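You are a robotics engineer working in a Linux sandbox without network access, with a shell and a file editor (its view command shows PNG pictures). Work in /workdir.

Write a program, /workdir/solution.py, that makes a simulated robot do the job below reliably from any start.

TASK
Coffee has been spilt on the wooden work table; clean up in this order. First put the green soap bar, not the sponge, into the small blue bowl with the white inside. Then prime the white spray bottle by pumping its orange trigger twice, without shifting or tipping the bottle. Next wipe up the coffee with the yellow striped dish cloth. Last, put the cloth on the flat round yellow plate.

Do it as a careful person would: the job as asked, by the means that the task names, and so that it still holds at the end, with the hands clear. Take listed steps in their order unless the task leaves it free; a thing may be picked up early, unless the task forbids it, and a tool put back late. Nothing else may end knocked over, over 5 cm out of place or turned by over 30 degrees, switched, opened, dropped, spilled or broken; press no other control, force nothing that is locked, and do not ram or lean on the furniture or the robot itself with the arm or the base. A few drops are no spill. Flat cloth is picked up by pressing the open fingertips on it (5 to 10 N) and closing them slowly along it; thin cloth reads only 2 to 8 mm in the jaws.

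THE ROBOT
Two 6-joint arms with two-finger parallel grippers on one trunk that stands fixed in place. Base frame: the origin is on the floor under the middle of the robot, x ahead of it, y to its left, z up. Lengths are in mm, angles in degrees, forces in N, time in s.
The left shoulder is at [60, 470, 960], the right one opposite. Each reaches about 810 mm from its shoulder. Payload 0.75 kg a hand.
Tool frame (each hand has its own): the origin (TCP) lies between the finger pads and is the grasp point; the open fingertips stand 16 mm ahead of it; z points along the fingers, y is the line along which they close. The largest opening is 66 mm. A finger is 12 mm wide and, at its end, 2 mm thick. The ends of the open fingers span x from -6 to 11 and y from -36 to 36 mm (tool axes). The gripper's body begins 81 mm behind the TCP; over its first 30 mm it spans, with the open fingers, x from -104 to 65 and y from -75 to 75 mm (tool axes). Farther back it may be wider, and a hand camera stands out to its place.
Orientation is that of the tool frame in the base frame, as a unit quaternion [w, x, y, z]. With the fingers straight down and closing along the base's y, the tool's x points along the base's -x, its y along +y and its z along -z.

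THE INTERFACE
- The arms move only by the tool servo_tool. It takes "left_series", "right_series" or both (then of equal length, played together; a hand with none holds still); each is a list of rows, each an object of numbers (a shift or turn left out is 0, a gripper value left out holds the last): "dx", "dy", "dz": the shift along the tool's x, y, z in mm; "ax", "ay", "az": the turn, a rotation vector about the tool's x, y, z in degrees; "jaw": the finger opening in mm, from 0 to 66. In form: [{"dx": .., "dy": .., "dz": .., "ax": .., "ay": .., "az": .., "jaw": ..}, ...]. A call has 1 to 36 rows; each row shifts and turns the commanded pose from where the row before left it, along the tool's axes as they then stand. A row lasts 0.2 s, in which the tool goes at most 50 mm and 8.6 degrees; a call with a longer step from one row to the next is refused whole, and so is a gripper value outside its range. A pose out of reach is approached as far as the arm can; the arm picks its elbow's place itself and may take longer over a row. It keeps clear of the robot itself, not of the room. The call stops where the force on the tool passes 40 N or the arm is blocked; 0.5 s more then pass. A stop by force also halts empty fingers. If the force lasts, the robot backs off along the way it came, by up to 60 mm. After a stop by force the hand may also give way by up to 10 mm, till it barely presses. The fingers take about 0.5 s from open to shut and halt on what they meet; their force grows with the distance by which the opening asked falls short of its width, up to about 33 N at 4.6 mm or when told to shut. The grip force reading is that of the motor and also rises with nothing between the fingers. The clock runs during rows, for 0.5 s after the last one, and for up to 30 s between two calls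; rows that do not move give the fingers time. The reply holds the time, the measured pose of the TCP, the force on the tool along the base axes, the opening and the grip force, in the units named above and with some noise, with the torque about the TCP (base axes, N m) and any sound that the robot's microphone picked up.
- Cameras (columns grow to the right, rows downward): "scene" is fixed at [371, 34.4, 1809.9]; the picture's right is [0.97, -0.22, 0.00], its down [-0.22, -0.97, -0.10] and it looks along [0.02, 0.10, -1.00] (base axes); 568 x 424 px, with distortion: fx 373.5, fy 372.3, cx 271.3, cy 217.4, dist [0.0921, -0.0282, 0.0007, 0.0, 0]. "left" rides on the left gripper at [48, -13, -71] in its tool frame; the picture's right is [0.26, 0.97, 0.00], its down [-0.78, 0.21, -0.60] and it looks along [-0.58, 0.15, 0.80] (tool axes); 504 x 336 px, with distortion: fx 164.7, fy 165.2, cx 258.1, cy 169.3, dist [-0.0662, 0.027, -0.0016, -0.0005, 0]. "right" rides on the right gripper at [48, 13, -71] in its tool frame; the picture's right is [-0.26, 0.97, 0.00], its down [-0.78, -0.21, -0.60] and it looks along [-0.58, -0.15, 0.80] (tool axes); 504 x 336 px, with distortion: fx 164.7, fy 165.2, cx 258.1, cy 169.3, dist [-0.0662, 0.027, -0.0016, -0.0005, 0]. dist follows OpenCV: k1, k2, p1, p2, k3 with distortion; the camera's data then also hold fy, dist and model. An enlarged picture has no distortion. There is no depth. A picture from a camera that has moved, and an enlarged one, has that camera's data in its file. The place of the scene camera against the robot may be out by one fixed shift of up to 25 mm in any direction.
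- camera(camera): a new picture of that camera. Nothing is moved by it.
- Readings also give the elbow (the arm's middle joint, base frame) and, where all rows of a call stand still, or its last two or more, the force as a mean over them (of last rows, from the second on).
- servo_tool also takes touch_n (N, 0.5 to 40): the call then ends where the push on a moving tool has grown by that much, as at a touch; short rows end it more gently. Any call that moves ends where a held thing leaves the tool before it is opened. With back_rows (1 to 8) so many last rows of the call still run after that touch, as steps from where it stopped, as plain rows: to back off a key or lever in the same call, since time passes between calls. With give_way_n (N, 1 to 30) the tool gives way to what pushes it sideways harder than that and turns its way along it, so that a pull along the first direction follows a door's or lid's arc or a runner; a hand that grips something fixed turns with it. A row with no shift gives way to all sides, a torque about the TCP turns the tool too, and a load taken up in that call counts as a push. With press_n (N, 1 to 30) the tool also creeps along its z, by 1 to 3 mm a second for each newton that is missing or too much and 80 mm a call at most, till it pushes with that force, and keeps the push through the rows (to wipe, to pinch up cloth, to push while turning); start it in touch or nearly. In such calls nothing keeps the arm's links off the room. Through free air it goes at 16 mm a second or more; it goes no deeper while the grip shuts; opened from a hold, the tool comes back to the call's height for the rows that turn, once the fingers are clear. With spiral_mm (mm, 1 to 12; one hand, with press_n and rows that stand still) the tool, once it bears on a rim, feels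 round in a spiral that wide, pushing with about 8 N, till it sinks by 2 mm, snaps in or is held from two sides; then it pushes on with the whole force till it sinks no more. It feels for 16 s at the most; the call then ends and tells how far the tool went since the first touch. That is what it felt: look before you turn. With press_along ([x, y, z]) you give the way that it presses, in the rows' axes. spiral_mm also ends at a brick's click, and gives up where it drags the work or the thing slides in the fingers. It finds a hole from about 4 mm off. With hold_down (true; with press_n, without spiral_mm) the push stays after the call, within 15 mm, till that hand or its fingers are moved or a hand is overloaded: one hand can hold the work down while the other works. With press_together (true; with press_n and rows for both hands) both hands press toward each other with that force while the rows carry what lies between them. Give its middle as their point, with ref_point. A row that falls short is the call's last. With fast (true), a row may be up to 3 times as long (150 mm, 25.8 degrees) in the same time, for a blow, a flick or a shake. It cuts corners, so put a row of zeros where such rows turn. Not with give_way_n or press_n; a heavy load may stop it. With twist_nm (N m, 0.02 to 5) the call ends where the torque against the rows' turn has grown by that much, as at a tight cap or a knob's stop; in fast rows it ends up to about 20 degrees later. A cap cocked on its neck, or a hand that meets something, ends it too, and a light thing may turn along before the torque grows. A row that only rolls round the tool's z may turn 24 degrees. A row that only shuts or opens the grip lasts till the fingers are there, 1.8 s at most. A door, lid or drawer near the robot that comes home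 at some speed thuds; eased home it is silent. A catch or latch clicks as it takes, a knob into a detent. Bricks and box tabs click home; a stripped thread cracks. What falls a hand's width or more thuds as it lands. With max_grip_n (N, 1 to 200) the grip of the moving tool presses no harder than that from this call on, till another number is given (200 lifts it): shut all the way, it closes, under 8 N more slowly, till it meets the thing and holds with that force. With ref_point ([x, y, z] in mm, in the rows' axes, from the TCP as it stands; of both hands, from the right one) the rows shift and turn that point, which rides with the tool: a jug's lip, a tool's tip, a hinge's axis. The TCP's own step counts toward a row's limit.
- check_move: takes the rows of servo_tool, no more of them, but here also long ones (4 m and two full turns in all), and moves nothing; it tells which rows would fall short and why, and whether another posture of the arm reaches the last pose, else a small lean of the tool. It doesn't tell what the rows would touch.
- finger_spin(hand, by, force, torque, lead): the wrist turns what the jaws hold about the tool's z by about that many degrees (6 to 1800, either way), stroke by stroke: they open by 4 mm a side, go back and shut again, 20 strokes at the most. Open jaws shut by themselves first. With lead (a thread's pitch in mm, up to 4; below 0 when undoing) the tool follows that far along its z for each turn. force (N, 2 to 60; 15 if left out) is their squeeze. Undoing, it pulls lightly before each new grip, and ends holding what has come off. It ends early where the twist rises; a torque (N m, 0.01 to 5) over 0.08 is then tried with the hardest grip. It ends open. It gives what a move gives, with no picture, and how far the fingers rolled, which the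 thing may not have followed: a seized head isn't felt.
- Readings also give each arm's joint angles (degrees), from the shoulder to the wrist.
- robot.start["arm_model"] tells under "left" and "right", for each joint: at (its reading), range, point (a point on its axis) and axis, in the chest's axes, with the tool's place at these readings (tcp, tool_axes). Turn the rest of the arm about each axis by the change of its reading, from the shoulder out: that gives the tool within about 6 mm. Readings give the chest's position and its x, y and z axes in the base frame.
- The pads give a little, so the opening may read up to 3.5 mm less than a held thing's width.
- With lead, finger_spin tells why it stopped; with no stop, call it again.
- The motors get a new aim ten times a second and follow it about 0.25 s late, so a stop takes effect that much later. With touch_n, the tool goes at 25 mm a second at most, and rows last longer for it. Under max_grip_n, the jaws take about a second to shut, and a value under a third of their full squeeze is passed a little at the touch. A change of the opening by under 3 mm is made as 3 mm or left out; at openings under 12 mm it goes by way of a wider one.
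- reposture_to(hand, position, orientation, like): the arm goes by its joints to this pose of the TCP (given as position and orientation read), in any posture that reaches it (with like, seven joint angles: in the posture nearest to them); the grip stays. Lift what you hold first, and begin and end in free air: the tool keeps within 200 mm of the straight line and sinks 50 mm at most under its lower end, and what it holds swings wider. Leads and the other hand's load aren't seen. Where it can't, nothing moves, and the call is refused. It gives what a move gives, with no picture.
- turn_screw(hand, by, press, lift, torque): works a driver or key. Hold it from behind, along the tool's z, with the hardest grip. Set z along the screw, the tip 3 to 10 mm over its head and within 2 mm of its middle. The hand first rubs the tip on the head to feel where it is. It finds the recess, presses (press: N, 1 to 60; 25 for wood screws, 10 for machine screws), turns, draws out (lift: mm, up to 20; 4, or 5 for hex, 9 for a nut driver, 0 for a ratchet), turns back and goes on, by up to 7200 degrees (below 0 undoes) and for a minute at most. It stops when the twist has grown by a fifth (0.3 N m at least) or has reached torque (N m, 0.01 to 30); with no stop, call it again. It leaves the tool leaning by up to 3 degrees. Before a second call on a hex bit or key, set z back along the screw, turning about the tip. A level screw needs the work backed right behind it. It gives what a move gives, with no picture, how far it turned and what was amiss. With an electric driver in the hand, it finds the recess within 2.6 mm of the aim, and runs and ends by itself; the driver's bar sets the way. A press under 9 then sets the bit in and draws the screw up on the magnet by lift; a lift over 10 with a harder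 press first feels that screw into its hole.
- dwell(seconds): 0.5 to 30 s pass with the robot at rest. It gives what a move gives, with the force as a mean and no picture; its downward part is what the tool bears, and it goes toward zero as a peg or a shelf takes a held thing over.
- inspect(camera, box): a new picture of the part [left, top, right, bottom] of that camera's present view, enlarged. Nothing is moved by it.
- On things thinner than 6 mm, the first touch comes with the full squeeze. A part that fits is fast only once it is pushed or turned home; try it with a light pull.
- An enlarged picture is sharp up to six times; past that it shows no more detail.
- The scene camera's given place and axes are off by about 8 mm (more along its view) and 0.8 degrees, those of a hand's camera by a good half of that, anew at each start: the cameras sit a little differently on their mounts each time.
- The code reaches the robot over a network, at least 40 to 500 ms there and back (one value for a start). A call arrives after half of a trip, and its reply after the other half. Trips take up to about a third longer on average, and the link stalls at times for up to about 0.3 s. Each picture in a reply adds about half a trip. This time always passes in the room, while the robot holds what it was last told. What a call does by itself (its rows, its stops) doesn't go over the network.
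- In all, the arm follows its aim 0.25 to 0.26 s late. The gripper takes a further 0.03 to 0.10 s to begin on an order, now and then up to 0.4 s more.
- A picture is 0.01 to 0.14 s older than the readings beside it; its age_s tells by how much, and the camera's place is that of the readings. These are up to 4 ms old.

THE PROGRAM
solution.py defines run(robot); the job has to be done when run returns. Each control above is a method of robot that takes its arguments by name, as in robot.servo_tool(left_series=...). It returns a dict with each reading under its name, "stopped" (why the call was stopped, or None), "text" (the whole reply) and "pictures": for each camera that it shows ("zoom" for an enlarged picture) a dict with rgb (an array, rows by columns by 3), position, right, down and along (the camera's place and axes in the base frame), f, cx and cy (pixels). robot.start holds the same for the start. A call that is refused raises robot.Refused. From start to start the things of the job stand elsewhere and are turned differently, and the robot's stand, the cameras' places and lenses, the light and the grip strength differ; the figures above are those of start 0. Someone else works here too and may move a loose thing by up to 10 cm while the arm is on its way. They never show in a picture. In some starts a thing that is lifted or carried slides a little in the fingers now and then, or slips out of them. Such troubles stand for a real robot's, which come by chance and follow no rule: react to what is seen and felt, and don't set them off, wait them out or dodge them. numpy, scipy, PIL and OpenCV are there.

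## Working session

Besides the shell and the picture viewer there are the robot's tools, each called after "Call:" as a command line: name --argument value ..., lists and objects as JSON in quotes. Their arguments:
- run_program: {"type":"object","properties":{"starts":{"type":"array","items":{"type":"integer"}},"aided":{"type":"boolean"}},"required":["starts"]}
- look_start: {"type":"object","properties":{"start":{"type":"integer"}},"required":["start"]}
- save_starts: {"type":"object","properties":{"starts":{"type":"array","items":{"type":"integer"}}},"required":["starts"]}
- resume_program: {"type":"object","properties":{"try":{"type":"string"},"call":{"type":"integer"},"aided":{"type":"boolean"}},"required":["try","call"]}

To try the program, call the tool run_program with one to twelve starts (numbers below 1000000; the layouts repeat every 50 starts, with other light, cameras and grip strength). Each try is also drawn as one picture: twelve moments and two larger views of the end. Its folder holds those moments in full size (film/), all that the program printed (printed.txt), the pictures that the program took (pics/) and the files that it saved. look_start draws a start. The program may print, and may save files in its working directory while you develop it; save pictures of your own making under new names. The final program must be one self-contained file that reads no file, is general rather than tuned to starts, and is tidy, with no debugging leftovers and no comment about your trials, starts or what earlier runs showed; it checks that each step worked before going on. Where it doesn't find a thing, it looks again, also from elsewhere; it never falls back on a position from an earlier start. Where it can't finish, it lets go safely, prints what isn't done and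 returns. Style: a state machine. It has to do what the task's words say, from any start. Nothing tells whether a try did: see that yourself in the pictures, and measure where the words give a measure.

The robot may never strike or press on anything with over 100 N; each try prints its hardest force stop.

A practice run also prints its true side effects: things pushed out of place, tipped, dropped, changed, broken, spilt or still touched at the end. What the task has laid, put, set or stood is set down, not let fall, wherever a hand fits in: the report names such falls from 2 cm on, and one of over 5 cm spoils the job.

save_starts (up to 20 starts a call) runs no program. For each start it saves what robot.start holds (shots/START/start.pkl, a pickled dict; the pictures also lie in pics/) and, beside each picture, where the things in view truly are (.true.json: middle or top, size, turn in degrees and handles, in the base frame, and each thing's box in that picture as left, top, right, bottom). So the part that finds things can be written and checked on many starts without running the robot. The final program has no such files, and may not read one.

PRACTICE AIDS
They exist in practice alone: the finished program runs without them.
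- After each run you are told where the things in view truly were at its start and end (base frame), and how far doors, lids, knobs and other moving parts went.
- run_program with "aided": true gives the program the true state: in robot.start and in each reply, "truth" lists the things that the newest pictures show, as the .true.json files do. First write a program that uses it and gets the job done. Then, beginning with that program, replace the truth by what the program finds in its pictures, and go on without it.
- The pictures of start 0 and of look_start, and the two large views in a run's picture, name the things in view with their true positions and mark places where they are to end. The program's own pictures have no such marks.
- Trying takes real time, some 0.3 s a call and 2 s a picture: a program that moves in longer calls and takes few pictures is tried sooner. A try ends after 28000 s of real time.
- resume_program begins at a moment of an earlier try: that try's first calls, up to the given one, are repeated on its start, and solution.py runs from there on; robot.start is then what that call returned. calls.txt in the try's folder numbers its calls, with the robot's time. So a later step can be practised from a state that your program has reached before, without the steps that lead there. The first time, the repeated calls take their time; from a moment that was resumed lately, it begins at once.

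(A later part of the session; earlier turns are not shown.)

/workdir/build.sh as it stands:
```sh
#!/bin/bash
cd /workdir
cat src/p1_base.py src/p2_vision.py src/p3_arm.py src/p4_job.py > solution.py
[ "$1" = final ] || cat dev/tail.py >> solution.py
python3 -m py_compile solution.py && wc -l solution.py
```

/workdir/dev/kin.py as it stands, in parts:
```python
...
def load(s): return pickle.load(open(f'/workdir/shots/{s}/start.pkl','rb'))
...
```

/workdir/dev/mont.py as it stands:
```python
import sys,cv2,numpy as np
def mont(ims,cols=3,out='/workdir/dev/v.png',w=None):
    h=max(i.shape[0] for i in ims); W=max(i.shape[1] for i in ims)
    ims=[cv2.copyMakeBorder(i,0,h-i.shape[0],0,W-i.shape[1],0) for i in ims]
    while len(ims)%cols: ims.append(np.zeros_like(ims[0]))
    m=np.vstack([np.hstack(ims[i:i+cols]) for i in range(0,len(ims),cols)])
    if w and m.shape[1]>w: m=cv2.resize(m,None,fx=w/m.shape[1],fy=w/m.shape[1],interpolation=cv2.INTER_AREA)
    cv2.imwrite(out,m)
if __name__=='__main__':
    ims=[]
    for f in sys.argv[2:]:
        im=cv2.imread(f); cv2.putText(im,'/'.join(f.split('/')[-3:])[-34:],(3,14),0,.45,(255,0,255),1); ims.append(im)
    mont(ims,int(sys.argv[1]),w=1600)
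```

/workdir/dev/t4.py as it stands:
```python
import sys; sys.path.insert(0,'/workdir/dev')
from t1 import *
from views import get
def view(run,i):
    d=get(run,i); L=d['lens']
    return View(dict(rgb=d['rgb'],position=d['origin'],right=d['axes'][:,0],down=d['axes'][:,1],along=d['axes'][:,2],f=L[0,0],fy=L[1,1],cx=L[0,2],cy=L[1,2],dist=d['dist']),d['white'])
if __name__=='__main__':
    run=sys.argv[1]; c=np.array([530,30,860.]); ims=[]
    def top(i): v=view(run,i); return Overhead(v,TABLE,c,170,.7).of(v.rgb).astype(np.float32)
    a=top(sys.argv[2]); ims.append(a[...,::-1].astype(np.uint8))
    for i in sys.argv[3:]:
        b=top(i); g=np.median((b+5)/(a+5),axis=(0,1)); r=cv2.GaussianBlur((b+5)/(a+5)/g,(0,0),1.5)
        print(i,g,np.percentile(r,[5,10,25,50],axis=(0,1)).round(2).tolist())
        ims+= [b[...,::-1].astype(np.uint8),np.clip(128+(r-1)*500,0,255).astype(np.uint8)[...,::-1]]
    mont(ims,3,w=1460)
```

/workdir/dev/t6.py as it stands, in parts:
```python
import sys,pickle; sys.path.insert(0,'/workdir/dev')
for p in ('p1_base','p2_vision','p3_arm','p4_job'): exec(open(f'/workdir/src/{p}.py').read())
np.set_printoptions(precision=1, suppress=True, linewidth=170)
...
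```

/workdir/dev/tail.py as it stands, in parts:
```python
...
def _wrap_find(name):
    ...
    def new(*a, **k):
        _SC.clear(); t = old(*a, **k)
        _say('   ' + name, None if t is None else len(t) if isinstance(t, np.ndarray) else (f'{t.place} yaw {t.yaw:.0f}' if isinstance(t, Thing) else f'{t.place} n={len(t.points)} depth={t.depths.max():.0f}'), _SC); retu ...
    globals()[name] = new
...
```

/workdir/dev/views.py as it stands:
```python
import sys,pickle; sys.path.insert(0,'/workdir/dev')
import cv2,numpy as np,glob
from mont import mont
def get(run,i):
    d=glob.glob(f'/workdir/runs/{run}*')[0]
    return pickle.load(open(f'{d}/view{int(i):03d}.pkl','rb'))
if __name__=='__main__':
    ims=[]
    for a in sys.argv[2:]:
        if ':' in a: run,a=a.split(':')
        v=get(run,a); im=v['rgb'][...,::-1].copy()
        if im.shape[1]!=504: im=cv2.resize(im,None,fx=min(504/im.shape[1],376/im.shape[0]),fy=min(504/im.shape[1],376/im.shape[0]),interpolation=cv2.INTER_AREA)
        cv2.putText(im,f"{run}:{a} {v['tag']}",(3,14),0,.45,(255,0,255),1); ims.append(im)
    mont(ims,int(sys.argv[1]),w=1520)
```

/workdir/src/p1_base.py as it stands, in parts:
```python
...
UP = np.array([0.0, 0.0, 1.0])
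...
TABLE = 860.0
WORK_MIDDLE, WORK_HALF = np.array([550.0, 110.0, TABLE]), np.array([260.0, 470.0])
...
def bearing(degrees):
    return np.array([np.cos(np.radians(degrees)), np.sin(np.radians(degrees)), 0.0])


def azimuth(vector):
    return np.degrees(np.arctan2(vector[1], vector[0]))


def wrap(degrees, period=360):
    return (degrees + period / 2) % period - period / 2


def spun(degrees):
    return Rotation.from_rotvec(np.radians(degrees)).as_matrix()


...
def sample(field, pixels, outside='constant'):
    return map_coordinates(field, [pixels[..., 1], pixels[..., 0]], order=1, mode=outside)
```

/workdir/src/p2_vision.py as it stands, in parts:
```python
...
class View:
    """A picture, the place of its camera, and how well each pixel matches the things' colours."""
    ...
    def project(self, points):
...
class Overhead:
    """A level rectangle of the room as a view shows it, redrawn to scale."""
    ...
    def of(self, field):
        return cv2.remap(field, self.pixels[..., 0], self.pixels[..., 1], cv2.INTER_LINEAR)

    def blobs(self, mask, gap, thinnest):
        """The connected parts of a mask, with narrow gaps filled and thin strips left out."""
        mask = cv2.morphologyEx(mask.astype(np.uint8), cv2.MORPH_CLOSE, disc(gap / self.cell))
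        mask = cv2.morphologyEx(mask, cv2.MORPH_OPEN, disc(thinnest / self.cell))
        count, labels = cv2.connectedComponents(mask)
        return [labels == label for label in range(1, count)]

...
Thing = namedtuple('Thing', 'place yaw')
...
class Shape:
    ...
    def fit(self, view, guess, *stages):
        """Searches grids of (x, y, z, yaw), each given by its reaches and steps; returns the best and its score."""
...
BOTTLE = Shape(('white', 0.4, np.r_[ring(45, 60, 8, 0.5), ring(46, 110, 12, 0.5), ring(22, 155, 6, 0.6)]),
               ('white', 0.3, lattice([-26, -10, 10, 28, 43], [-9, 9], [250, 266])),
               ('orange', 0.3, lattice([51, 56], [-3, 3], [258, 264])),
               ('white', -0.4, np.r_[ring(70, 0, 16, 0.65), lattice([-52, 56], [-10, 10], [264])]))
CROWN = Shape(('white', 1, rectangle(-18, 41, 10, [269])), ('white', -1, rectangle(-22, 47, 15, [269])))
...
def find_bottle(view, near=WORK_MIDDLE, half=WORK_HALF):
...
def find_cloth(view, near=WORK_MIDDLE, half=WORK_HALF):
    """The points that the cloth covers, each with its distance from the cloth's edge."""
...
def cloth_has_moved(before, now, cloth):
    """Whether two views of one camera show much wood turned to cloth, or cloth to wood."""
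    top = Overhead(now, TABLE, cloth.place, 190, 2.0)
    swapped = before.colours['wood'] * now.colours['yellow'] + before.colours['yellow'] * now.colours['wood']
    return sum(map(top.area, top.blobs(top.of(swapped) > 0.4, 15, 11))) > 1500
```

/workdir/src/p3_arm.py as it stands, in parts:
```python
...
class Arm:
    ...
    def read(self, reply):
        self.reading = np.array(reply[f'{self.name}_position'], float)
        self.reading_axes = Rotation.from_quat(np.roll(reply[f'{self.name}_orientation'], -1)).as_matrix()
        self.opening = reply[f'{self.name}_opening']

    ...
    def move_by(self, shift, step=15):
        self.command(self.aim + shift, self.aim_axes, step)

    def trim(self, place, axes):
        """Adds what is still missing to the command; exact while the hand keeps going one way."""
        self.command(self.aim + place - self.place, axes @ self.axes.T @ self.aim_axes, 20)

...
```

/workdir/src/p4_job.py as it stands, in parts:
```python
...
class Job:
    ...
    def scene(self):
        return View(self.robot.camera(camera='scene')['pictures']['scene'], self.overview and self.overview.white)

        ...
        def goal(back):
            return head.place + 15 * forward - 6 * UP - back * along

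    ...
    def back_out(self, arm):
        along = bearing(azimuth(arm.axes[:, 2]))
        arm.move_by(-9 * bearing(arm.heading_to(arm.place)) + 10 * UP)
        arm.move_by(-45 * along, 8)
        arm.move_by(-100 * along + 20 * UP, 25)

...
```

```bash
cd /workdir; grep -v "truth\|bottle \[" runs/020_start32/log.txt | cut -c1-180 | sed -n '/take_cloth/,$p' | head -40
```

```text
 108.7 #63 r take_cloth/travel/move P=[ 496.1 -228.5  983.4] e=[-4.4 -0.5  0.3] F=[-13.  -8.  -2.] q=[ 34  15  88 -16  57  40] j=66.0 
 108.7    look v12  shift=[  0.4 -16.6  -2.4] twist=[-0.1  2.3  0.9] P=[ 496.5 -245.1  981. ] level=0.8 mount=[ 51.6  14.3 -77.8] 1.00 white=[198. 191. 185.]
 112.0 #65 r take_cloth/trim P=[ 523.3 -229.9  937.8] e=[-2.6 -2.4  0.3] F=[-13. -10.   0.] q=[ 35  22  87 -20  50  44] j=66.0 
 112.0    look v13  shift=[  0.8 -17.4  -2.3] twist=[0.1 2.2 1.1] P=[ 523.7 -230.7  937.9] level=0.1 mount=[ 51.6  14.3 -77.8] 1.00 white=[189. 179. 149.]
 115.1 #67 r take_cloth/trim P=[ 532.3 -225.1  917.3] e=[-2.4  0.5  2.4] F=[-7. -4.  2.] q=[ 35  25  86 -21  47  45] j=66.0 
 115.1    look v14  shift=[  2.3 -18.4  -2.6] twist=[0.  3.  1.4] P=[ 533.8 -226.1  917. ] level=0.4 mount=[ 51.6  14.3 -77.8] 1.00 white=[193. 183. 154.]
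 117.5 #69 r take_cloth/trim P=[ 538.9 -226.7  906.3] e=[-0.8  1.7  4.5] F=[-3. -1.  4.] q=[ 34  26  86 -22  45  45] j=66.0 
 117.5    scene v15
 119.4 #71 r survey/park/move_by P=[ 519.1 -229.7  976.1] e=[ -0.7  -1.1 -19.3] F=[ -0.  -1. -10.] q=[ 36  20  82 -19  58  41] j=66.0 
 122.7 #72 r survey/park/travel/move P=[ 170.4 -232.2 1018.3] e=[ 0.4  2.8 -1.7] F=[ 6. 12.  3.] q=[ 68 -17 115   0  79   2] j=66.0 
 122.7    scene v16
 122.7    find_plate [570. 258. 879.] yaw 0 [0.8]
 122.7    find_bowl [478.  34. 921.] yaw 0 [0.61]
 122.7    find_cloth [ 556.8 -227.7  868. ] n=5598 depth=52 []
 122.7    find_soap [477.   30.5 900. ] yaw 137 [0.62]
 127.2 #74 r take_cloth/travel/move P=[ 496.3 -227.6  983. ] e=[-4.2  0.4 -0.1] F=[-14. -10.  -2.] q=[ 37  16  88 -19  56  44] j=66.0 
 127.2    look v17  shift=[  0.8 -17.   -2.7] twist=[0.1 2.3 1. ] P=[ 494.8 -226.2  982.9] level=-0.1 mount=[ 51.6  14.3 -77.8] 1.00 white=[209. 203. 198.]
 130.7 #76 r take_cloth/trim P=[ 522.5 -227.5  939.6] e=[-3.2  0.8  1.8] F=[-14.  -9.   0.] q=[ 35  22  87 -20  50  44] j=66.0 
 130.7    look v18  shift=[  1.2 -17.5  -2.9] twist=[0.1 2.1 1.1] P=[ 522.9 -228.   939.4] level=0.2 mount=[ 51.6  14.3 -77.8] 1.00 white=[190. 180. 151.]
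 133.4 #78 r take_cloth/trim P=[ 533.2 -227.8  916.1] e=[-2.2  1.   2.8] F=[-8. -4.  4.] q=[ 34  25  87 -21  47  45] j=66.0 
 133.4    look v19  shift=[  1.2 -17.4  -2.6] twist=[0.4 2.2 1.2] P=[ 533.2 -227.7  916.4] level=0.2 mount=[ 51.6  14.3 -77.8] 1.00 white=[180. 171. 144.]
 136.1 #80 r take_cloth/trim P=[ 536.4 -228.4  902.4] e=[-3.   0.6  0.9] F=[-14. -10.   0.] q=[ 34  27  86 -21  46  44] j=66.0 
 136.1    scene v20
 138.1 #82 r survey/park/move_by P=[ 519.3 -229.4  978.1] e=[  0.4  -0.7 -21. ] F=[-1. -1. -9.] q=[ 35  21  81 -18  59  40] j=66.0 
 141.3 #83 r survey/park/travel/move P=[ 172.2 -231.8 1019. ] e=[ 2.2  3.2 -1. ] F=[ 5. 12.  2.] q=[ 67 -16 115   0  79   1] j=66.0 
 141.3    scene v21
 141.3    find_plate [570. 258. 879.] yaw 0 [0.8]
 141.3    find_bowl [478.  34. 921.] yaw 0 [0.61]
 141.3    find_cloth [ 557.  -227.7  868. ] n=5599 depth=52 []
 141.3    find_soap [476.5  30.5 900. ] yaw 137 [0.62]
 145.8 #85 r take_cloth/travel/move P=[ 495.2 -227.4  983.1] e=[-5.3  0.6 -0. ] F=[-13. -10.  -2.] q=[ 37  16  88 -18  56  43] j=66.0 
 145.8    look v22  shift=[  0.9 -17.2  -2.8] twist=[0.  2.3 0.9] P=[ 494.9 -227.2  982.9] level=0.4 mount=[ 51.6  14.3 -77.8] 1.00 white=[200.5 195.  190. ]
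 148.9 #87 r take_cloth/trim P=[ 522.5 -228.1  937.9] e=[-4.4  0.5  0.1] F=[-14. -10.  -0.] q=[ 35  22  87 -20  50  44] j=66.0 
 148.9    look v23  shift=[  1.1 -17.4  -2.5] twist=[0.2 2.2 1.1] P=[ 522.7 -228.3  938.2] level=-0.0 mount=[ 51.6  14.3 -77.8] 1.00 white=[183. 173. 145.]
 152.2 #89 r take_cloth/trim P=[ 532.8 -227.5  915.2] e=[-3.8  1.   0.2] F=[-12.  -9.   1.] q=[ 34  25  86 -20  47  44] j=66.0 
 152.2    look v24  shift=[  1.2 -17.8  -3. ] twist=[0.2 2.  1.1] P=[ 532.9 -227.9  914.7] level=-0.0 mount=[ 51.6  14.3 -77.8] 1.00 white=[200. 189. 160.]
 154.7 #91 r take_cloth/trim P=[ 537.1 -227.9  903.7] e=[-3.9  1.1 -0.4] F=[-15.  -8.   1.] q=[ 34  27  86 -21  46  45] j=66.0 
 154.7    scene v25
 156.7 #93 r survey/park/move_by P=[ 519.8 -229.5  981.2] e=[ -0.7  -0.7 -19.2] F=[ 0. -1. -9.] q=[ 35  20  80 -18  59  40] j=66.0 
 159.9 #94 r survey/park/travel/move P=[ 172.9 -232.9 1018.5] e=[ 2.9  2.1 -1.5] F=[4. 8. 1.] q=[ 66 -16 114   0  80   0] j=66.0 
```

```bash
cd /workdir && grep "prime\|bottle \[\|fit \|look\|find_bottle" runs/020_start15/log.txt | cut -c1-180 | sed -n '/find_bottle/,$p' | sed -n '/prime/,/back_out/p' | head -60; grep -A8 "back_out" runs/020_start15/log.txt | cut -c1-150 | head -12
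```

```text
  58.7 #38 l prime/roll_over/travel/move P=[ 341.2  171.1 1108.4] e=[-1.3 -0.6  5.4] F=[ 0. -1.  6.] q=[ 72  -2 121 -99  70  35] j=66.0 
  62.1       bottle [540.0, 131.0, 1085.0]// -0.0 [540.0, 167.0, 995.0]/90.0/0 
  62.1 #39 l prime/move P=[ 375.9  171.4 1065.8] e=[-1.5  1.5  2.8] F=[-4.  8.  3.] q=[  67    7  121 -104   71  -46] j=66.0 
  62.1    look v8  shift=[-19.6  -8.1   9.5] twist=[-4.5  2.4  1.7] P=[ 369.6  153.2 1076.2] level=3.6 mount=[ 43.  -16.  -73.1] 0.97 white=[255. 255. 255.]
  62.1    fit [ 541.5  177.5 1068. ] -93.0 0.54
  66.1       bottle [540.0, 131.0, 1085.0]// -0.0 [540.0, 167.0, 995.0]/90.0/0 
  66.1 #41 l prime/move P=[ 444.   169.9 1064.4] e=[-1.8  2.4  2.4] F=[-9. 12.  2.] q=[  56   12  115 -109   63  -47] j=66.0 
  67.3       bottle [540.0, 131.0, 1085.0]// -0.0 [540.0, 167.0, 995.0]/90.0/0 
  67.3 #42 l prime/trim P=[ 472.4  165.9 1062.1] e=[-2.2  2.2  2.4] F=[-11.  10.   2.] q=[  52   15  110 -110   60  -48] j=66.0 
  68.4       bottle [540.0, 131.0, 1085.0]// -0.0 [540.0, 167.0, 995.0]/90.0/0 
  68.4 #43 l prime/trim P=[ 490.7  164.4 1062.9] e=[-2.2  1.5  3.3] F=[-11.  11.   1.] q=[  50   17  107 -112   57  -49] j=66.0 
  68.4    look v9  shift=[-18.3 -13.   10.3] twist=[-4.   2.4  3.2] P=[ 492.   159.5 1063.7] level=-2.0 mount=[ 43.  -16.  -73.1] 0.97 white=[238. 238. 238.]
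  68.4    fit [ 531.2  177.  1070.5] -93.0 0.68
  71.3       bottle [540.0, 131.0, 1085.0]// -0.0 [540.0, 167.0, 995.0]/90.0/0 
  71.3 #45 l prime/trim P=[ 491.6  160.4 1060. ] e=[ 0.8 -2.3 -1.2] F=[ 5. -8.  1.] q=[  50   17  108 -113   57  -47] j=66.0 
  72.3       bottle [540.0, 131.0, 1085.0]// -0.0 [540.0, 167.0, 995.0]/90.0/0 
  72.3 #46 l prime/trim P=[ 496.2  163.5 1058. ] e=[ 1.4 -2.7 -7.7] F=[ 7. -9. -3.] q=[  49   17  108 -113   56  -46] j=66.0 
  72.3    look v10  shift=[-17.6 -10.9   8.9] twist=[-4.2  2.1  2.7] P=[ 496.9  165.6 1056.6] level=-0.0 mount=[ 43.  -16.  -73.1] 0.97 white=[242. 242. 243.]
  72.3    fit [ 533.5  178.5 1069.2] -93.0 0.66
  75.1       bottle [540.0, 131.0, 1085.0]// -0.0 [540.0, 167.0, 995.0]/90.0/0 
  75.1 #48 l prime/trim P=[ 501.6  167.5 1063.7] e=[-0.7 -0.2 -7.2] F=[-6.  6. -3.] q=[  49   17  107 -113   56  -47] j=66.0 
  76.2       bottle [541.0, 130.0, 1085.0]// -0.0 [540.0, 167.0, 995.0]/92.0/0 
  76.2 #49 l prime/trim P=[ 508.4  165.5 1073.1] e=[-2.1  0.6  2.6] F=[-12.  11.   2.] q=[  48   17  105 -113   56  -47] j=66.0 
  77.2       bottle [542.0, 130.0, 1085.0]// -0.0 [540.0, 166.0, 995.0]/93.0/0 
  77.2 #50 l prime/trim P=[ 516.7  165.3 1063.1] e=[-2.2  1.5  2.4] F=[-12.  11.   1.] q=[  47   19  104 -114   55  -48] j=66.0 
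  78.2       bottle [542.0, 130.0, 1085.0]// -0.0 [540.0, 166.0, 995.0]/93.0/0 
  78.2 #51 l prime/trim P=[ 523.3  163.5 1063.2] e=[-1.6  1.   2.4] F=[-8.  6.  2.] q=[  47   20  103 -114   54  -48] j=66.0 
  79.2       bottle [542.0, 130.0, 1085.0]// -0.0 [540.0, 166.0, 995.0]/93.0/0 
  79.2 #52 l prime/trim P=[ 527.2  164.2 1062.8] e=[-2.2  1.4  1.9] F=[-13.  11.   1.] q=[  46   20  102 -114   54  -48] j=66.0 
  81.3       bottle [544.0, 140.0, 1087.0]// 20.0 [541.0, 166.0, 996.0]/96.0/1 
  81.3 #53 l prime/pump P=[ 528.3  172.5 1062.3] e=[-0.8  0.8  1.8] F=[-6.  4.  1.] q=[  46   20  102 -112   55  -50] j=46.2  heard=click
  84.3       bottle [542.0, 129.0, 1085.0]// -0.0 [539.0, 165.0, 995.0]/95.0/0 
  84.3 #54 l prime/pump P=[ 528.5  163.9 1061.8] e=[-1.   1.1  0.9] F=[-9.  8.  1.] q=[  46   20  102 -114   54  -48] j=65.7 
  86.3       bottle [544.0, 138.0, 1086.0]// 20.0 [540.0, 165.0, 995.0]/98.0/1 
  86.3 #55 l prime/pump P=[ 528.4  170.3 1061.6] e=[-0.8 -1.4  1.1] F=[-3.  1.  2.] q=[  46   20  102 -112   55  -49] j=45.9  heard=click
  88.8       bottle [542.0, 127.0, 1085.0]// -0.0 [539.0, 164.0, 995.0]/96.0/0 
  88.8 #56 l prime/pump P=[ 528.9  162.7 1061.9] e=[-0.7 -0.1  1. ] F=[-5.  1.  1.] q=[  46   20  102 -114   54  -48] j=65.7 
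  89.8       bottle [542.0, 127.0, 1085.0]// -0.0 [539.0, 164.0, 995.0]/96.0/0 
  89.8 #57 l prime/back_out/move_by P=[ 526.3  165.2 1057.4] e=[  4.2  -2.5 -13.5] F=[ 13. -13.  -6.] q=[  46   20  103 -114   53  -49] j=66.0 
  91.8 #58 l prime/back_out/move_by P=[ 480.6  166.3 1058.3] e=[  3.5  -4.  -12.6] F=[ 12. -13.  -5.] q=[  51   15  110 -112   58  -48] j=66.0 
  93.6       bottle [512.0, 127.0, 1085.0]// -0.0 [523.0, 162.0, 995.0]/72.0/0 
  93.6 #59 l prime/back_out/move_by P=[ 379.4  172.6 1082.9] e=[ 2.1 -3.5 -8. ] F=[  8. -13.  -4.] q=[  65    3  122 -103   69  -51] j=65.7 
  89.8 #57 l prime/back_out/move_by P=[ 526.3  165.2 1057.4] e=[  4.2  -2.5 -13.5] F=[ 13. -13.  -6.] q=[  46   20  103 -114   53  -49] j=66.0 
  91.8       bottle [512.0, 127.0, 1085.0]// -0.0 [523.0, 162.0, 995.0]/72.0/0 
  91.8 #58 l prime/back_out/move_by P=[ 480.6  166.3 1058.3] e=[  3.5  -4.  -12.6] F=[ 12. -13.  -5.] q=[  51   15  110 -112   58  -48] j=66.0 
  93.6       bottle [512.0, 127.0, 1085.0]// -0.0 [523.0, 162.0, 995.0]/72.0/0 
  93.6 #59 l prime/back_out/move_by P=[ 379.4  172.6 1082.9] e=[ 2.1 -3.5 -8. ] F=[  8. -13.  -4.] q=[  65    3  122 -103   69  -51] j=65.7 
  97.1 #60 l survey/park/roll_over/travel/move P=[ 351.1  172.3 1094.9] e=[ 1.6 -2.1 -5.1] F=[  6. -15.  -2.] q=[  68   -4  127 -102   65   36] j=65.7
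 100.7 #61 l survey/park/travel/move P=[ 171.7  232.3 1017.4] e=[ 1.7 -2.7 -2.6] F=[  6. -12.   2.] q=[ 57 -19 119   4  78  -6] j=65.7 
 100.7       truth l soap bar=[414.0, 181.0, 911.0]/-52.0/21 dish cloth=[460.0, -117.0, 862.0]// side plate=[470.0, 370.0, 869.0]/-90.0/0  blue bowl=[
 100.7    scene v11
 100.7    find_plate [458. 382. 879.] yaw 0 [0.77]
 100.7    find_bowl [402. 192. 921.] yaw 0 [0.74]
 100.7    find_bottle [ 595. -284.  860.] yaw 90 [0.56, 0.21]
```

```bash
cd /workdir && python3 dev/views.py 3 020_start32:11 15 13 020_start15:10 11 9
```

```text
(no output)
```

View /workdir/dev/v.png

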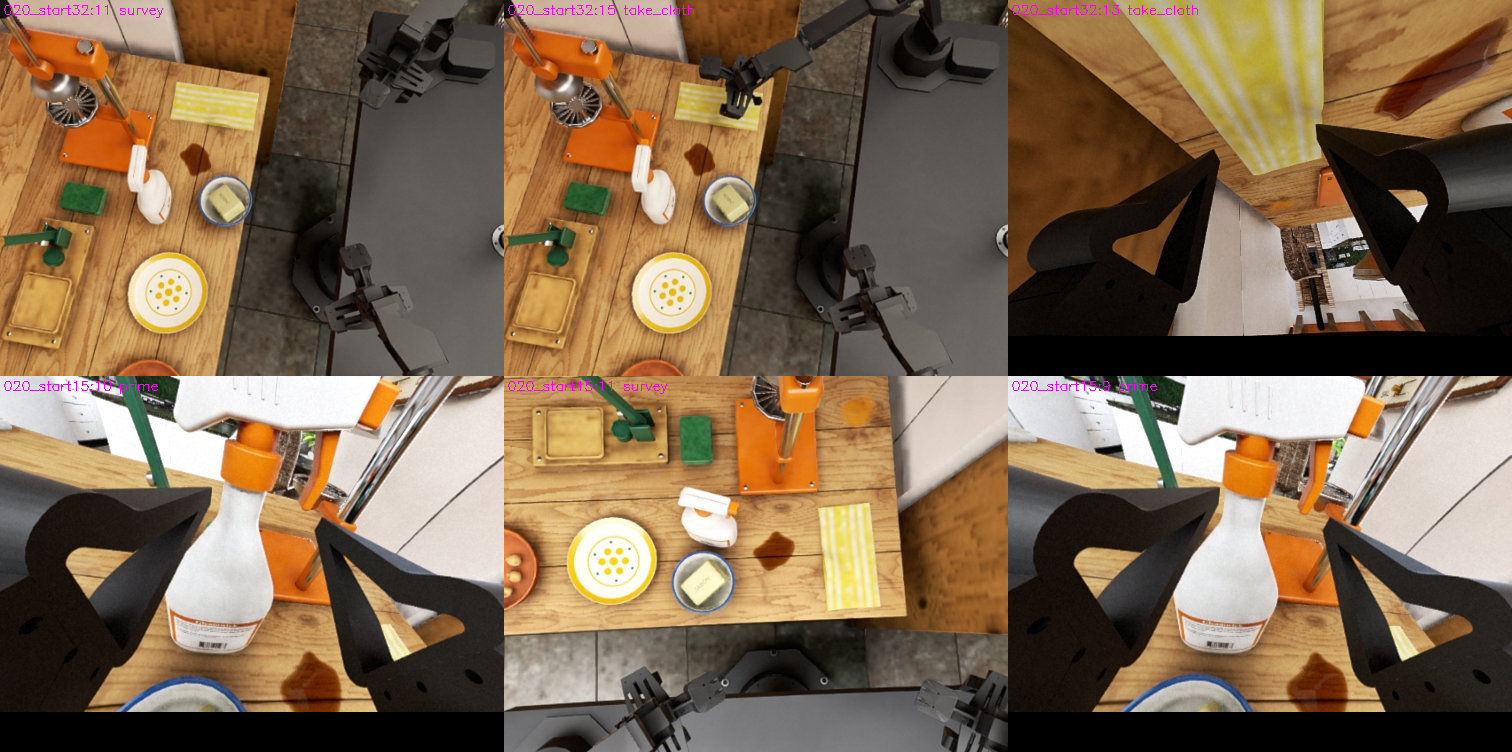

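```bash
cd /workdir && cat > dev/t7.py <<'EOF'
import sys; sys.path.insert(0,'/workdir/dev')
from t4 import *
a,b=view('020_start32',11),view('020_start32',15)
c=find_cloth(a); top=Overhead(b,TABLE,c.place,190,1.0)
sw=a.colours['wood']*b.colours['yellow']+a.colours['yellow']*b.colours['wood']
g=lambda f:cv2.cvtColor((np.clip(top.of(f),0,1)*255).astype(np.uint8),cv2.COLOR_GRAY2BGR)
ims=[top.of(a.rgb)[...,::-1],g(a.colours['wood']),g(a.colours['yellow']),g(sw)]
v=view('020_start15',11)
t,s=BOTTLE.fit(v,Thing(np.array([512,172,860.]),-108),((12,12,0,30),(3,3,1,6))); print(t,s)
for col,w,p in BOTTLE.groups: print(col,w,sample(v.colours[col],v.project(p@spun(t.yaw*UP).T+t.place)).mean())
print(CROWN.fit(v,t,((10,10,0,28),(2,2,1,4))))
mont(ims,4,w=1400)
EOF
python3 dev/t7.py; grep "bottle \[\|prime/pump" runs/020_start12/log.txt | cut -c1-120 | tail -16
```

```text
Thing(place=array([515., 175., 860.]), yaw=np.float64(-108.0)) 0.843493
white 0.4 0.96872306
white 0.3 0.9510447
orange 0.3 0.9098518
white -0.4 0.19692668
(Thing(place=array([511., 173., 860.]), yaw=np.float64(-108.0)), np.float32(0.5021021))
  81.1       bottle [540.0, 31.0, 1085.0]// -0.0 [540.0, 67.0, 995.0]/90.0/0 
  82.1       bottle [540.0, 31.0, 1085.0]// -0.0 [540.0, 67.0, 995.0]/90.0/0 
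  83.1       bottle [540.0, 31.0, 1085.0]// -0.0 [540.0, 67.0, 995.0]/90.0/0 
  85.1       bottle [541.0, 39.0, 1086.0]// 20.0 [541.0, 66.0, 995.0]/92.0/1 
  85.1 #57 l prime/pump P=[ 512.    44.9 1062. ] e=[-0.6 -0.9  1.4] F=[-6.  9.  1.] q=[ 56  35  77 -98  62 -65] j=47.9  
  87.5       bottle [544.0, 28.0, 1085.0]// -0.0 [542.0, 64.0, 995.0]/93.0/0 
  87.5 #58 l prime/pump P=[ 512.3   37.4 1062.1] e=[-1.1  0.6  1.2] F=[-3.  3.  1.] q=[ 56  35  76 -99  60 -64] j=66.0 
  89.5       bottle [544.0, 39.0, 1087.0]// 20.0 [542.0, 65.0, 996.0]/95.0/1 
  89.5 #59 l prime/pump P=[ 512.1   44.9 1061.7] e=[-0.6 -0.9  1.1] F=[ 1. -1.  2.] q=[ 56  35  76 -98  62 -66] j=47.6  
  92.0       bottle [545.0, 27.0, 1086.0]// -0.0 [542.0, 63.0, 995.0]/95.0/0 
  92.0 #60 l prime/pump P=[ 512.4   37.5 1061.2] e=[-1.1  0.7  0.3] F=[-6.  8.  2.] q=[ 56  35  76 -99  60 -65] j=66.0 
  93.0       bottle [545.0, 27.0, 1086.0]// -0.0 [542.0, 63.0, 995.0]/94.0/0 
  95.0       bottle [535.0, 25.0, 1085.0]// -0.0 [538.0, 62.0, 995.0]/86.0/0 
  96.8       bottle [535.0, 25.0, 1085.0]// -0.0 [538.0, 62.0, 995.0]/86.0/0 
 103.8    find_bottle [512.  52. 860.] yaw -93 [0.83, 0.47]
 215.4    find_bottle [512.  52. 860.] yaw -93 [0.83, 0.47]
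```

View /workdir/dev/v.png

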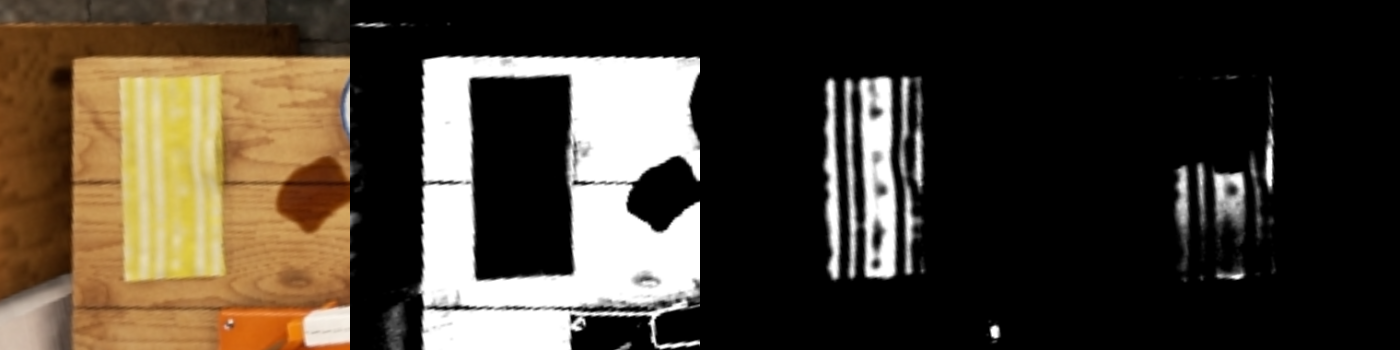

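```bash
cd /workdir && cat > dev/ed.py <<'EOF'
class F:
    def __init__(s,n): s.p='/workdir/src/'+{1:'p1_base',2:'p2_vision',3:'p3_arm',4:'p4_job'}[n]+'.py'; s.s=open(s.p).read()
    def rep(s,a,b):
        assert s.s.count(a)==1,(s.s.count(a),a)
        s.s=s.s.replace(a,b); open(s.p,'w').write(s.s)
    def between(s,a,b,new):
        assert s.s.count(a)==1,(s.s.count(a),a)
        i=s.s.index(a); j=s.s.index(b,i+1) if b else len(s.s)
        s.s=s.s[:i]+new+s.s[j:]; open(s.p,'w').write(s.s)
EOF
python3 - <<'EOF'
import sys; sys.path.insert(0,'/workdir/dev')
from ed import F
f=F(2)
f.between('def find_bottle','def find_soap','''def find_bottle(view):
    stages = ((*WORK_HALF, 0, 0), 10), ((12, 12, 0, 12), (3, 3, 1, 6))
    thing, score = max((BOTTLE.fit(view, Thing(WORK_MIDDLE, yaw), *stages) for yaw in range(10, 360, 20)),
                       key=lambda fit: fit[1])
    if score < 0.6:
        return None
    return CROWN.fit(view, thing, ((10, 10, 0, 28), (2, 2, 1, 4)), ((2, 2, 0, 4), (0.5, 0.5, 1, 1)))[0]


''')
f.between('def cloth_has_moved',None,'''def cloth_has_moved(before, now, cloth):
    """Whether two views of one camera show much wood turned to cloth."""
    top = Overhead(now, TABLE, cloth.place, 220, 2.0)
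    covered = top.of(before.colours['wood'] * now.colours['yellow']) > 0.4
    return sum(map(top.area, top.blobs(covered, 15, 11))) > 1200
''')
f=F(4)
f.rep('''            for back in backs:
                (arm.move if back > 90 else arm.trim)(goal(back), axes)
''','''            for back in backs:
                if (goal(back) - arm.place) @ along > 2:
                    (arm.move if back > 90 else arm.trim)(goal(back), axes)
''')
f.rep("41 < arm.opening < 47","41 < arm.opening < 48.5")
f.between('    def back_out','    def cloth_grips','''    def back_out(self, arm):
        """Dips the fingers under the trigger's tip, gets the neck midway between them and withdraws."""
        place, axes = arm.place, arm.axes
        along, forward = bearing(azimuth(axes[:, 2])), bearing(self.things['bottle'].yaw)
        for dip, aft, back in ((9, 0, 0), (16, 0, 0), (21, 9, 0), (21, 13, 12)):
            arm.trim(place - dip * UP - aft * forward - back * along, spun(dip / 2 * np.cross(UP, along)) @ axes)
        arm.move_by(-45 * along + 10 * UP, 8)
        arm.move_by(-90 * along + 30 * UP, 25)

''')
EOF
sed -i 's/^    r = _fit(s, \*a); _SC.append.*/&/; s/if _sys._getframe(1).f_code.co_name\[:5\] != .find_.:/if _sys._getframe(1).f_code.co_name[:5] not in ("find_", "<gene"):/; s/, _SC); return t/, _SC[-2:] if len(_SC) < 9 else [max(_SC[:18])] + _SC[18:]); return t/' dev/tail.py
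cat > dev/t7.py <<'EOF'
import sys; sys.path.insert(0,'/workdir/dev')
from t4 import *
a,b=view('020_start32',11),view('020_start32',15)
print(cloth_has_moved(a,b,find_cloth(a)))
t0=time.time(); print(find_bottle(view('020_start15',11)),SC,time.time()-t0)
for s in range(40):
    v=View(load(s)['pictures']['scene']); SC.clear()
    T={t['name']:t for t in json.load(open(glob.glob(f'/workdir/shots/{s}/pics/*scene.true.json')[0]))['things']}
    b=find_bottle(v); print(s,b and ((b.place[:2]-T['side plate']['centre'][:2]-[70,-203]).round(),round(wrap(b.yaw))),max(SC[:18]),SC[18:],end=' | ' if s%2==0 else '\n')
EOF
python3 dev/t7.py; ./build.sh
```

```text
False
Thing(place=array([510. , 173.5, 860. ]), yaw=np.float64(252.0)) [0.55, 0.56, 0.56, 0.56, 0.56, 0.56, 0.56, 0.53, 0.55, 0.56, 0.56, 0.55, 0.84, 0.83, 0.64, 0.58, 0.53, 0.54, 0.51] 0.6307687759399414
0 (array([11., 10.]), -89) 0.82 [0.48] | 1 (array([  5., -10.]), -88) 0.82 [0.51]
2 (array([12., 13.]), -90) 0.86 [0.49] | 3 (array([-11.,  16.]), -89) 0.88 [0.6]
4 (array([16., 14.]), -86) 0.83 [0.62] | 5 (array([-2., 23.]), -91) 0.82 [0.5]
6 (array([35., -0.]), -89) 0.85 [0.5] | 7 (array([-6., -8.]), -89) 0.79 [0.49]
8 (array([10., -4.]), -89) 0.83 [0.52] | 9 (array([-1., -7.]), -91) 0.84 [0.5]
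10 (array([-14.,   8.]), -93) 0.8 [0.52] | 11 (array([ 2., 13.]), -91) 0.84 [0.5]
12 (array([-26.,  -9.]), -88) 0.82 [0.47] | 13 (array([-2.,  6.]), -84) 0.83 [0.56]
14 (array([ 8., 11.]), -89) 0.82 [0.49] | 15 (array([-12.,  10.]), -89) 0.85 [0.5]
16 (array([ 10., -10.]), -93) 0.86 [0.55] | 17 (array([ 9., 18.]), -89) 0.85 [0.5]
18 (array([2., 2.]), -87) 0.76 [0.5] | 19 (array([20., 16.]), -90) 0.83 [0.49]
20 (array([ 4., 14.]), -92) 0.84 [0.52] | 21 (array([16.,  4.]), -91) 0.84 [0.51]
22 (array([-20.,   6.]), -88) 0.83 [0.49] | 23 (array([13., 18.]), -89) 0.8 [0.48]
24 (array([-18.,   3.]), -91) 0.85 [0.51] | 25 (array([25., 11.]), -89) 0.85 [0.5]
26 (array([ 4., -7.]), -89) 0.81 [0.5] | 27 (array([22.,  5.]), -89) 0.83 [0.49]
28 (array([-3.,  8.]), -89) 0.82 [0.48] | 29 (array([ 4., 15.]), -90) 0.84 [0.49]
30 (array([-10.,   6.]), -89) 0.85 [0.5] | 31 (array([-13.,  24.]), -89) 0.83 [0.49]
32 (array([-5., -8.]), -88) 0.8 [0.67] | 33 (array([6., 2.]), -90) 0.81 [0.51]
34 (array([ 7., 19.]), -88) 0.78 [0.48] | 35 (array([-6.,  6.]), -90) 0.83 [0.5]
36 (array([4., 4.]), -90) 0.9 [0.57] | 37 (array([-18.,   0.]), -90) 0.84 [0.51]
38 (array([-2., 16.]), -88) 0.82 [0.47] | 39 (array([14., 12.]), -89) 0.82 [0.5]
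1001 solution.py
```

```bash
cd /workdir && sed -i 's/if score < 0.6:/if score < 0.65:/' src/p2_vision.py && ./build.sh
```

```text
1001 solution.py
```

Call:
run_program --starts '[32,15,1,9]' --aided true

```text
start 32: the program ran to its end; ended at 219 s after 130 calls; force stops 0; side effects: none; picture: runs/021_start32/film.png
truly, at the start (base frame, mm): olive oil soap bar middle [570.0, 270.0, 884.0], turned -90.0 degrees; grater bowl top [479.0, 58.0, 867.0], turned -7.0 degrees; spray bottle trigger middle [640.0, 31.0, 1085.0], turned to -0.0 degrees (shut 0.0, open 20.0); dish cloth middle [560.0, -217.0, 862.0], its own corners [[448.0, -167.0, 861.0], [449.0, -168.0, 863.0], [664.0, -163.0, 863.0], [666.0, -162.0, 861.0]], 54% lying open; side plate middle [570.0, 270.0, 869.0], turned -90.0 degrees; green olive middle [524.0, 700.0, 876.0], turned 32.0 degrees; green olive middle [543.0, 673.0, 876.0], turned -25.0 degrees; green olive middle [551.0, 713.0, 876.0], turned 83.0 degrees; green olive middle [567.0, 736.0, 876.0], turned -61.0 degrees; green olive middle [564.0, 689.0, 876.0], turned -47.0 degrees; olive dish middle [560.0, 700.0, 875.0], turned 90.0 degrees; green olive middle [590.0, 693.0, 876.0], turned 70.0 degrees; green olive middle [592.0, 720.0, 876.0], turned 102.0 degrees; bean beaker middle [540.0, 920.0, 903.0], turned 90.0 degrees; small blue bowl middle [479.0, 58.0, 891.0], turned -7.0 degrees; almond dish middle [560.0, 500.0, 877.0], turned 90.0 degrees
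truly, at the end (base frame, mm): olive oil soap bar middle [479.0, 57.0, 910.0], turned -43.0 degrees; spray bottle trigger middle [646.0, 28.0, 1085.0], turned to -0.0 degrees (shut 0.0, open 20.0); dish cloth middle [563.0, 267.0, 882.0], its own corners [[548.0, 257.0, 869.0], [543.0, 230.0, 869.0], [503.0, 312.0, 880.0], [503.0, 315.0, 880.0]], 25% lying open; side plate middle [570.0, 270.0, 869.0], turned -90.0 degrees; small blue bowl middle [479.0, 58.0, 891.0], turned -7.0 degrees
truly, parts that move: spray bottle trigger turns from 0 (shut) to 20 (open) degrees: -0 at the start, -0 to 20 on the way, -0 at the end; almond cracker lever turns from -75 (shut) to 3 (open) degrees: -75 at the start, -75 to -75 on the way, -75 at the end; work table middle drawer slides from 0 (shut) to 340 (open) mm: 0 at the start, 0 to 0 on the way, 0 at the end; work table right drawer slides from 0 (shut) to 340 (open) mm: 0 at the start, 0 to 0 on the way, 0 at the end; citrus press ram slides from 0 (shut) to 75 (open) mm: -0 at the start, -0 to -0 on the way, -0 at the end; citrus press lever turns from 0 (shut) to 100 (open) degrees: -0 at the start, -0 to -0 on the way, -0 at the end
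put_soap: the left hand fell short of its goal
All done.

start 15: the program ran to its end; ended at 214 s after 131 calls; force stops 0; side effects: none; picture: runs/021_start15/film.png
truly, at the start (base frame, mm): olive oil soap bar middle [470.0, 370.0, 884.0], turned -90.0 degrees; grater bowl top [413.0, 183.0, 867.0], turned -152.0 degrees; spray bottle trigger middle [540.0, 131.0, 1085.0], turned to -0.0 degrees (shut 0.0, open 20.0); dish cloth middle [460.0, -117.0, 862.0], its own corners [[348.0, -67.0, 861.0], [349.0, -68.0, 863.0], [564.0, -63.0, 863.0], [566.0, -61.0, 861.0]], 54% lying open; side plate middle [470.0, 370.0, 869.0], turned -90.0 degrees; small blue bowl middle [413.0, 183.0, 891.0], turned -152.0 degrees; spray bottle middle [540.0, 167.0, 995.0], turned 90.0 degrees; work table right drawer middle [540.0, 145.0, 731.0], slid to 0.0 (shut 0.0, open 340.0)
truly, at the end (base frame, mm): olive oil soap bar middle [413.0, 182.0, 911.0], turned -53.0 degrees; grater bowl top [413.0, 183.0, 867.0], turned -153.0 degrees; spray bottle trigger middle [541.0, 127.0, 1085.0], turned to -0.0 degrees (shut 0.0, open 20.0); dish cloth middle [463.0, 371.0, 883.0], its own corners [[457.0, 331.0, 869.0], [464.0, 316.0, 870.0], [416.0, 412.0, 877.0], [408.0, 395.0, 875.0]], 24% lying open; side plate middle [470.0, 370.0, 869.0], turned -90.0 degrees; small blue bowl middle [413.0, 183.0, 891.0], turned -153.0 degrees; tomato jar middle [436.0, -389.0, 902.0], turned -87.0 degrees; spray bottle middle [539.0, 164.0, 995.0], turned 93.0 degrees; tomato jar middle [435.0, -517.0, 902.0], turned -110.0 degrees; almond middle [415.0, 583.0, 875.0], turned 95.0 degrees; almond middle [447.0, 566.0, 875.0], turned 64.0 degrees
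truly, parts that move: spray bottle trigger turns from 0 (shut) to 20 (open) degrees: -0 at the start, -0 to 20 on the way, -0 at the end; work table right drawer slides from 0 (shut) to 340 (open) mm: 0 at the start, 0 to 0 on the way, 0 at the end; almond cracker lever turns from -75 (shut) to 3 (open) degrees: -75 at the start, -75 to -75 on the way, -75 at the end; work table middle drawer slides from 0 (shut) to 340 (open) mm: 0 at the start, 0 to 0 on the way, 0 at the end; citrus press ram slides from 0 (shut) to 75 (open) mm: -0 at the start, -0 to -0 on the way, -0 at the end; citrus press lever turns from 0 (shut) to 100 (open) degrees: -0 at the start, -0 to -0 on the way, -0 at the end
put_cloth: the plate is no longer there
All done.

start 1: the program ran to its end; ended at 225 s after 127 calls; force stops 0; side effects: none; picture: runs/021_start1/film.png
truly, at the start (base frame, mm): olive oil soap bar middle [570.0, 370.0, 884.0], turned -90.0 degrees; grater bowl top [484.0, 167.0, 867.0], turned 94.0 degrees; spray bottle trigger middle [640.0, 131.0, 1085.0], turned to -0.0 degrees (shut 0.0, open 20.0); dish cloth middle [560.0, -117.0, 862.0], its own corners [[448.0, -67.0, 861.0], [449.0, -68.0, 863.0], [664.0, -63.0, 863.0], [666.0, -62.0, 861.0]], 54% lying open; side plate middle [570.0, 370.0, 869.0], turned -90.0 degrees; green olive middle [524.0, 800.0, 876.0], turned 32.0 degrees; green olive middle [543.0, 773.0, 876.0], turned -25.0 degrees; small blue bowl middle [484.0, 167.0, 891.0], turned 94.0 degrees; green olive middle [551.0, 813.0, 876.0], turned 83.0 degrees; almond middle [522.0, 612.0, 875.0], turned -21.0 degrees; green olive middle [564.0, 789.0, 876.0], turned -47.0 degrees; olive dish middle [560.0,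 800.0, 875.0], turned 90.0 degrees; almond middle [540.0, 643.0, 875.0], turned -145.0 degrees; green olive middle [567.0, 836.0, 876.0], turned -61.0 degrees; almond middle [515.0, 583.0, 875.0], turned 95.0 degrees; green olive middle [590.0, 793.0, 876.0], turned 70.0 degrees
truly, at the end (base frame, mm): olive oil soap bar middle [484.0, 166.0, 910.0], turned -54.0 degrees; grater bowl top [483.0, 168.0, 867.0], turned 93.0 degrees; spray bottle trigger middle [645.0, 128.0, 1085.0], turned to -0.0 degrees (shut 0.0, open 20.0); dish cloth middle [541.0, 376.0, 883.0], its own corners [[517.0, 326.0, 876.0], [527.0, 318.0, 874.0], [534.0, 413.0, 869.0], [529.0, 426.0, 874.0]], 18% lying open; side plate middle [570.0, 370.0, 869.0], turned -90.0 degrees; small blue bowl middle [483.0, 168.0, 891.0], turned 93.0 degrees; tomato jar middle [536.0, -389.0, 902.0], turned -87.0 degrees
truly, parts that move: spray bottle trigger turns from 0 (shut) to 20 (open) degrees: -0 at the start, -0 to 20 on the way, -0 at the end; almond cracker lever turns from -75 (shut) to 3 (open) degrees: -75 at the start, -75 to -75 on the way, -75 at the end; work table right drawer slides from 0 (shut) to 340 (open) mm: 0 at the start, 0 to 0 on the way, 0 at the end; citrus press ram slides from 0 (shut) to 75 (open) mm: -0 at the start, -0 to -0 on the way, -0 at the end; citrus press lever turns from 0 (shut) to 100 (open) degrees: -0 at the start, -0 to -0 on the way, -0 at the end
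All done.

start 9: the program ran to its end; ended at 316 s after 159 calls; force stops 12, the hardest at 54 N; side effects: dish cloth on the floor; picture: runs/021_start9/film.png
truly, at the start (base frame, mm): olive oil soap bar middle [520.0, 270.0, 884.0], turned -90.0 degrees; grater bowl top [441.0, 77.0, 867.0], turned -104.0 degrees; spray bottle trigger middle [590.0, 31.0, 1085.0], turned to -0.0 degrees (shut 0.0, open 20.0); dish cloth middle [510.0, -217.0, 862.0], its own corners [[398.0, -167.0, 861.0], [399.0, -168.0, 863.0], [614.0, -163.0, 863.0], [616.0, -161.0, 861.0]], 54% lying open; side plate middle [520.0, 270.0, 869.0], turned -90.0 degrees; small blue bowl middle [441.0, 77.0, 891.0], turned -104.0 degrees; spray bottle middle [590.0, 67.0, 995.0], turned 90.0 degrees; almond middle [465.0, 483.0, 875.0], turned 95.0 degrees; almond middle [497.0, 466.0, 875.0], turned 64.0 degrees; almond middle [530.0, 467.0, 875.0], turned 74.0 degrees; almond middle [472.0, 512.0, 875.0], turned -21.0 degrees; almond dish middle [510.0, 500.0, 877.0], turned 90.0 degrees; almond middle [509.0, 509.0, 875.0], turned -54.0 degrees; tomato jar middle [485.0, -617.0, 902.0], turned -110.0 degrees
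truly, at the end (base frame, mm): olive oil soap bar middle [445.0, 73.0, 908.0], turned -62.0 degrees; spray bottle trigger middle [593.0, 29.0, 1085.0], turned to -0.0 degrees (shut 0.0, open 20.0); dish cloth middle [271.0, -84.0, 13.0], its own corners [[250.0, -69.0, 1.0], [228.0, -83.0, 1.0], [331.0, -27.0, 1.0], [346.0, -80.0, 4.0]], 26% lying open; side plate middle [520.0, 270.0, 869.0], turned -90.0 degrees; small blue bowl middle [445.0, 73.0, 891.0], turned -99.0 degrees; spray bottle middle [591.0, 65.0, 995.0], turned 94.0 degrees
truly, parts that move: spray bottle trigger turns from 0 (shut) to 20 (open) degrees: -0 at the start, -0 to 20 on the way, -0 at the end; work table right drawer slides from 0 (shut) to 340 (open) mm: 0 at the start, 0 to 0 on the way, 0 at the end; almond cracker lever turns from -75 (shut) to 3 (open) degrees: -75 at the start, -75 to -75 on the way, -75 at the end; citrus press ram slides from 0 (shut) to 75 (open) mm: -0 at the start, -0 to -0 on the way, -0 at the end; citrus press lever turns from 0 (shut) to 100 (open) degrees: -0 at the start, -0 to -0 on the way, -0 at the end
put_soap: stopped in row 1 (left hand): the held thing left the tool; the commanded pose is now the measured one
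hand_over: stopped in row 6 (left hand): the force on the tool passed its limit at 40 N (the readings are from after the stop) (hand on the other arm); the commanded pose is now the measured one
recover: stopped in row 4 (right hand): the force on the tool passed its limit at 40 N (the readings are from after the stop) (hand on the other arm); the commanded pose is now the measured one
recover: stopped in row 4 (right hand): the force on the tool passed its limit at 40 N (the readings are from after the stop) (hand on the other arm); the commanded pose is now the measured one
recover: stopped in row 3 (right hand): the force on the tool passed its limit at 40 N (the readings are from after the stop) (hand on the other arm); the commanded pose is now the measured one
recover: stopped in row 3 (right hand): the force on the tool passed its limit at 40 N (the readings are from after the stop) (hand on the other arm); the commanded pose is now the measured one
recover: stopped in row 3 (right hand): the force on the tool passed its limit at 40 N (the readings are from after the stop) (hand on the other arm); the commanded pose is now the measured one
recover: stopped in row 3 (right hand): the force on the tool passed its limit at 45 N (the readings are from after the stop) (hand on the other arm); the commanded pose is now the measured one
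recover: stopped in row 3 (right hand): the force on the tool passed its limit at 42 N (the readings are from after the stop) (hand on the other arm); the commanded pose is now the measured one
recover: stopped in row 3 (right hand): the force on the tool passed its limit at 44 N (the readings are from after the stop) (hand on the other arm); the commanded pose is now the measured one
recover: stopped in row 3 (right hand): the force on the tool passed its limit at 54 N (the readings are from after the stop) (hand on the other arm); the commanded pose is now the measured one
recover: stopped in row 3 (right hand): the force on the tool passed its limit at 48 N (the readings are from after the stop) (hand on the other arm); the commanded pose is now the measured one
recover: stopped in row 3 (right hand): the force on the tool passed its limit at 48 N (the readings are from after the stop) (hand on the other arm); the commanded pose is now the measured one
Not done: putting the cloth on the plate
```

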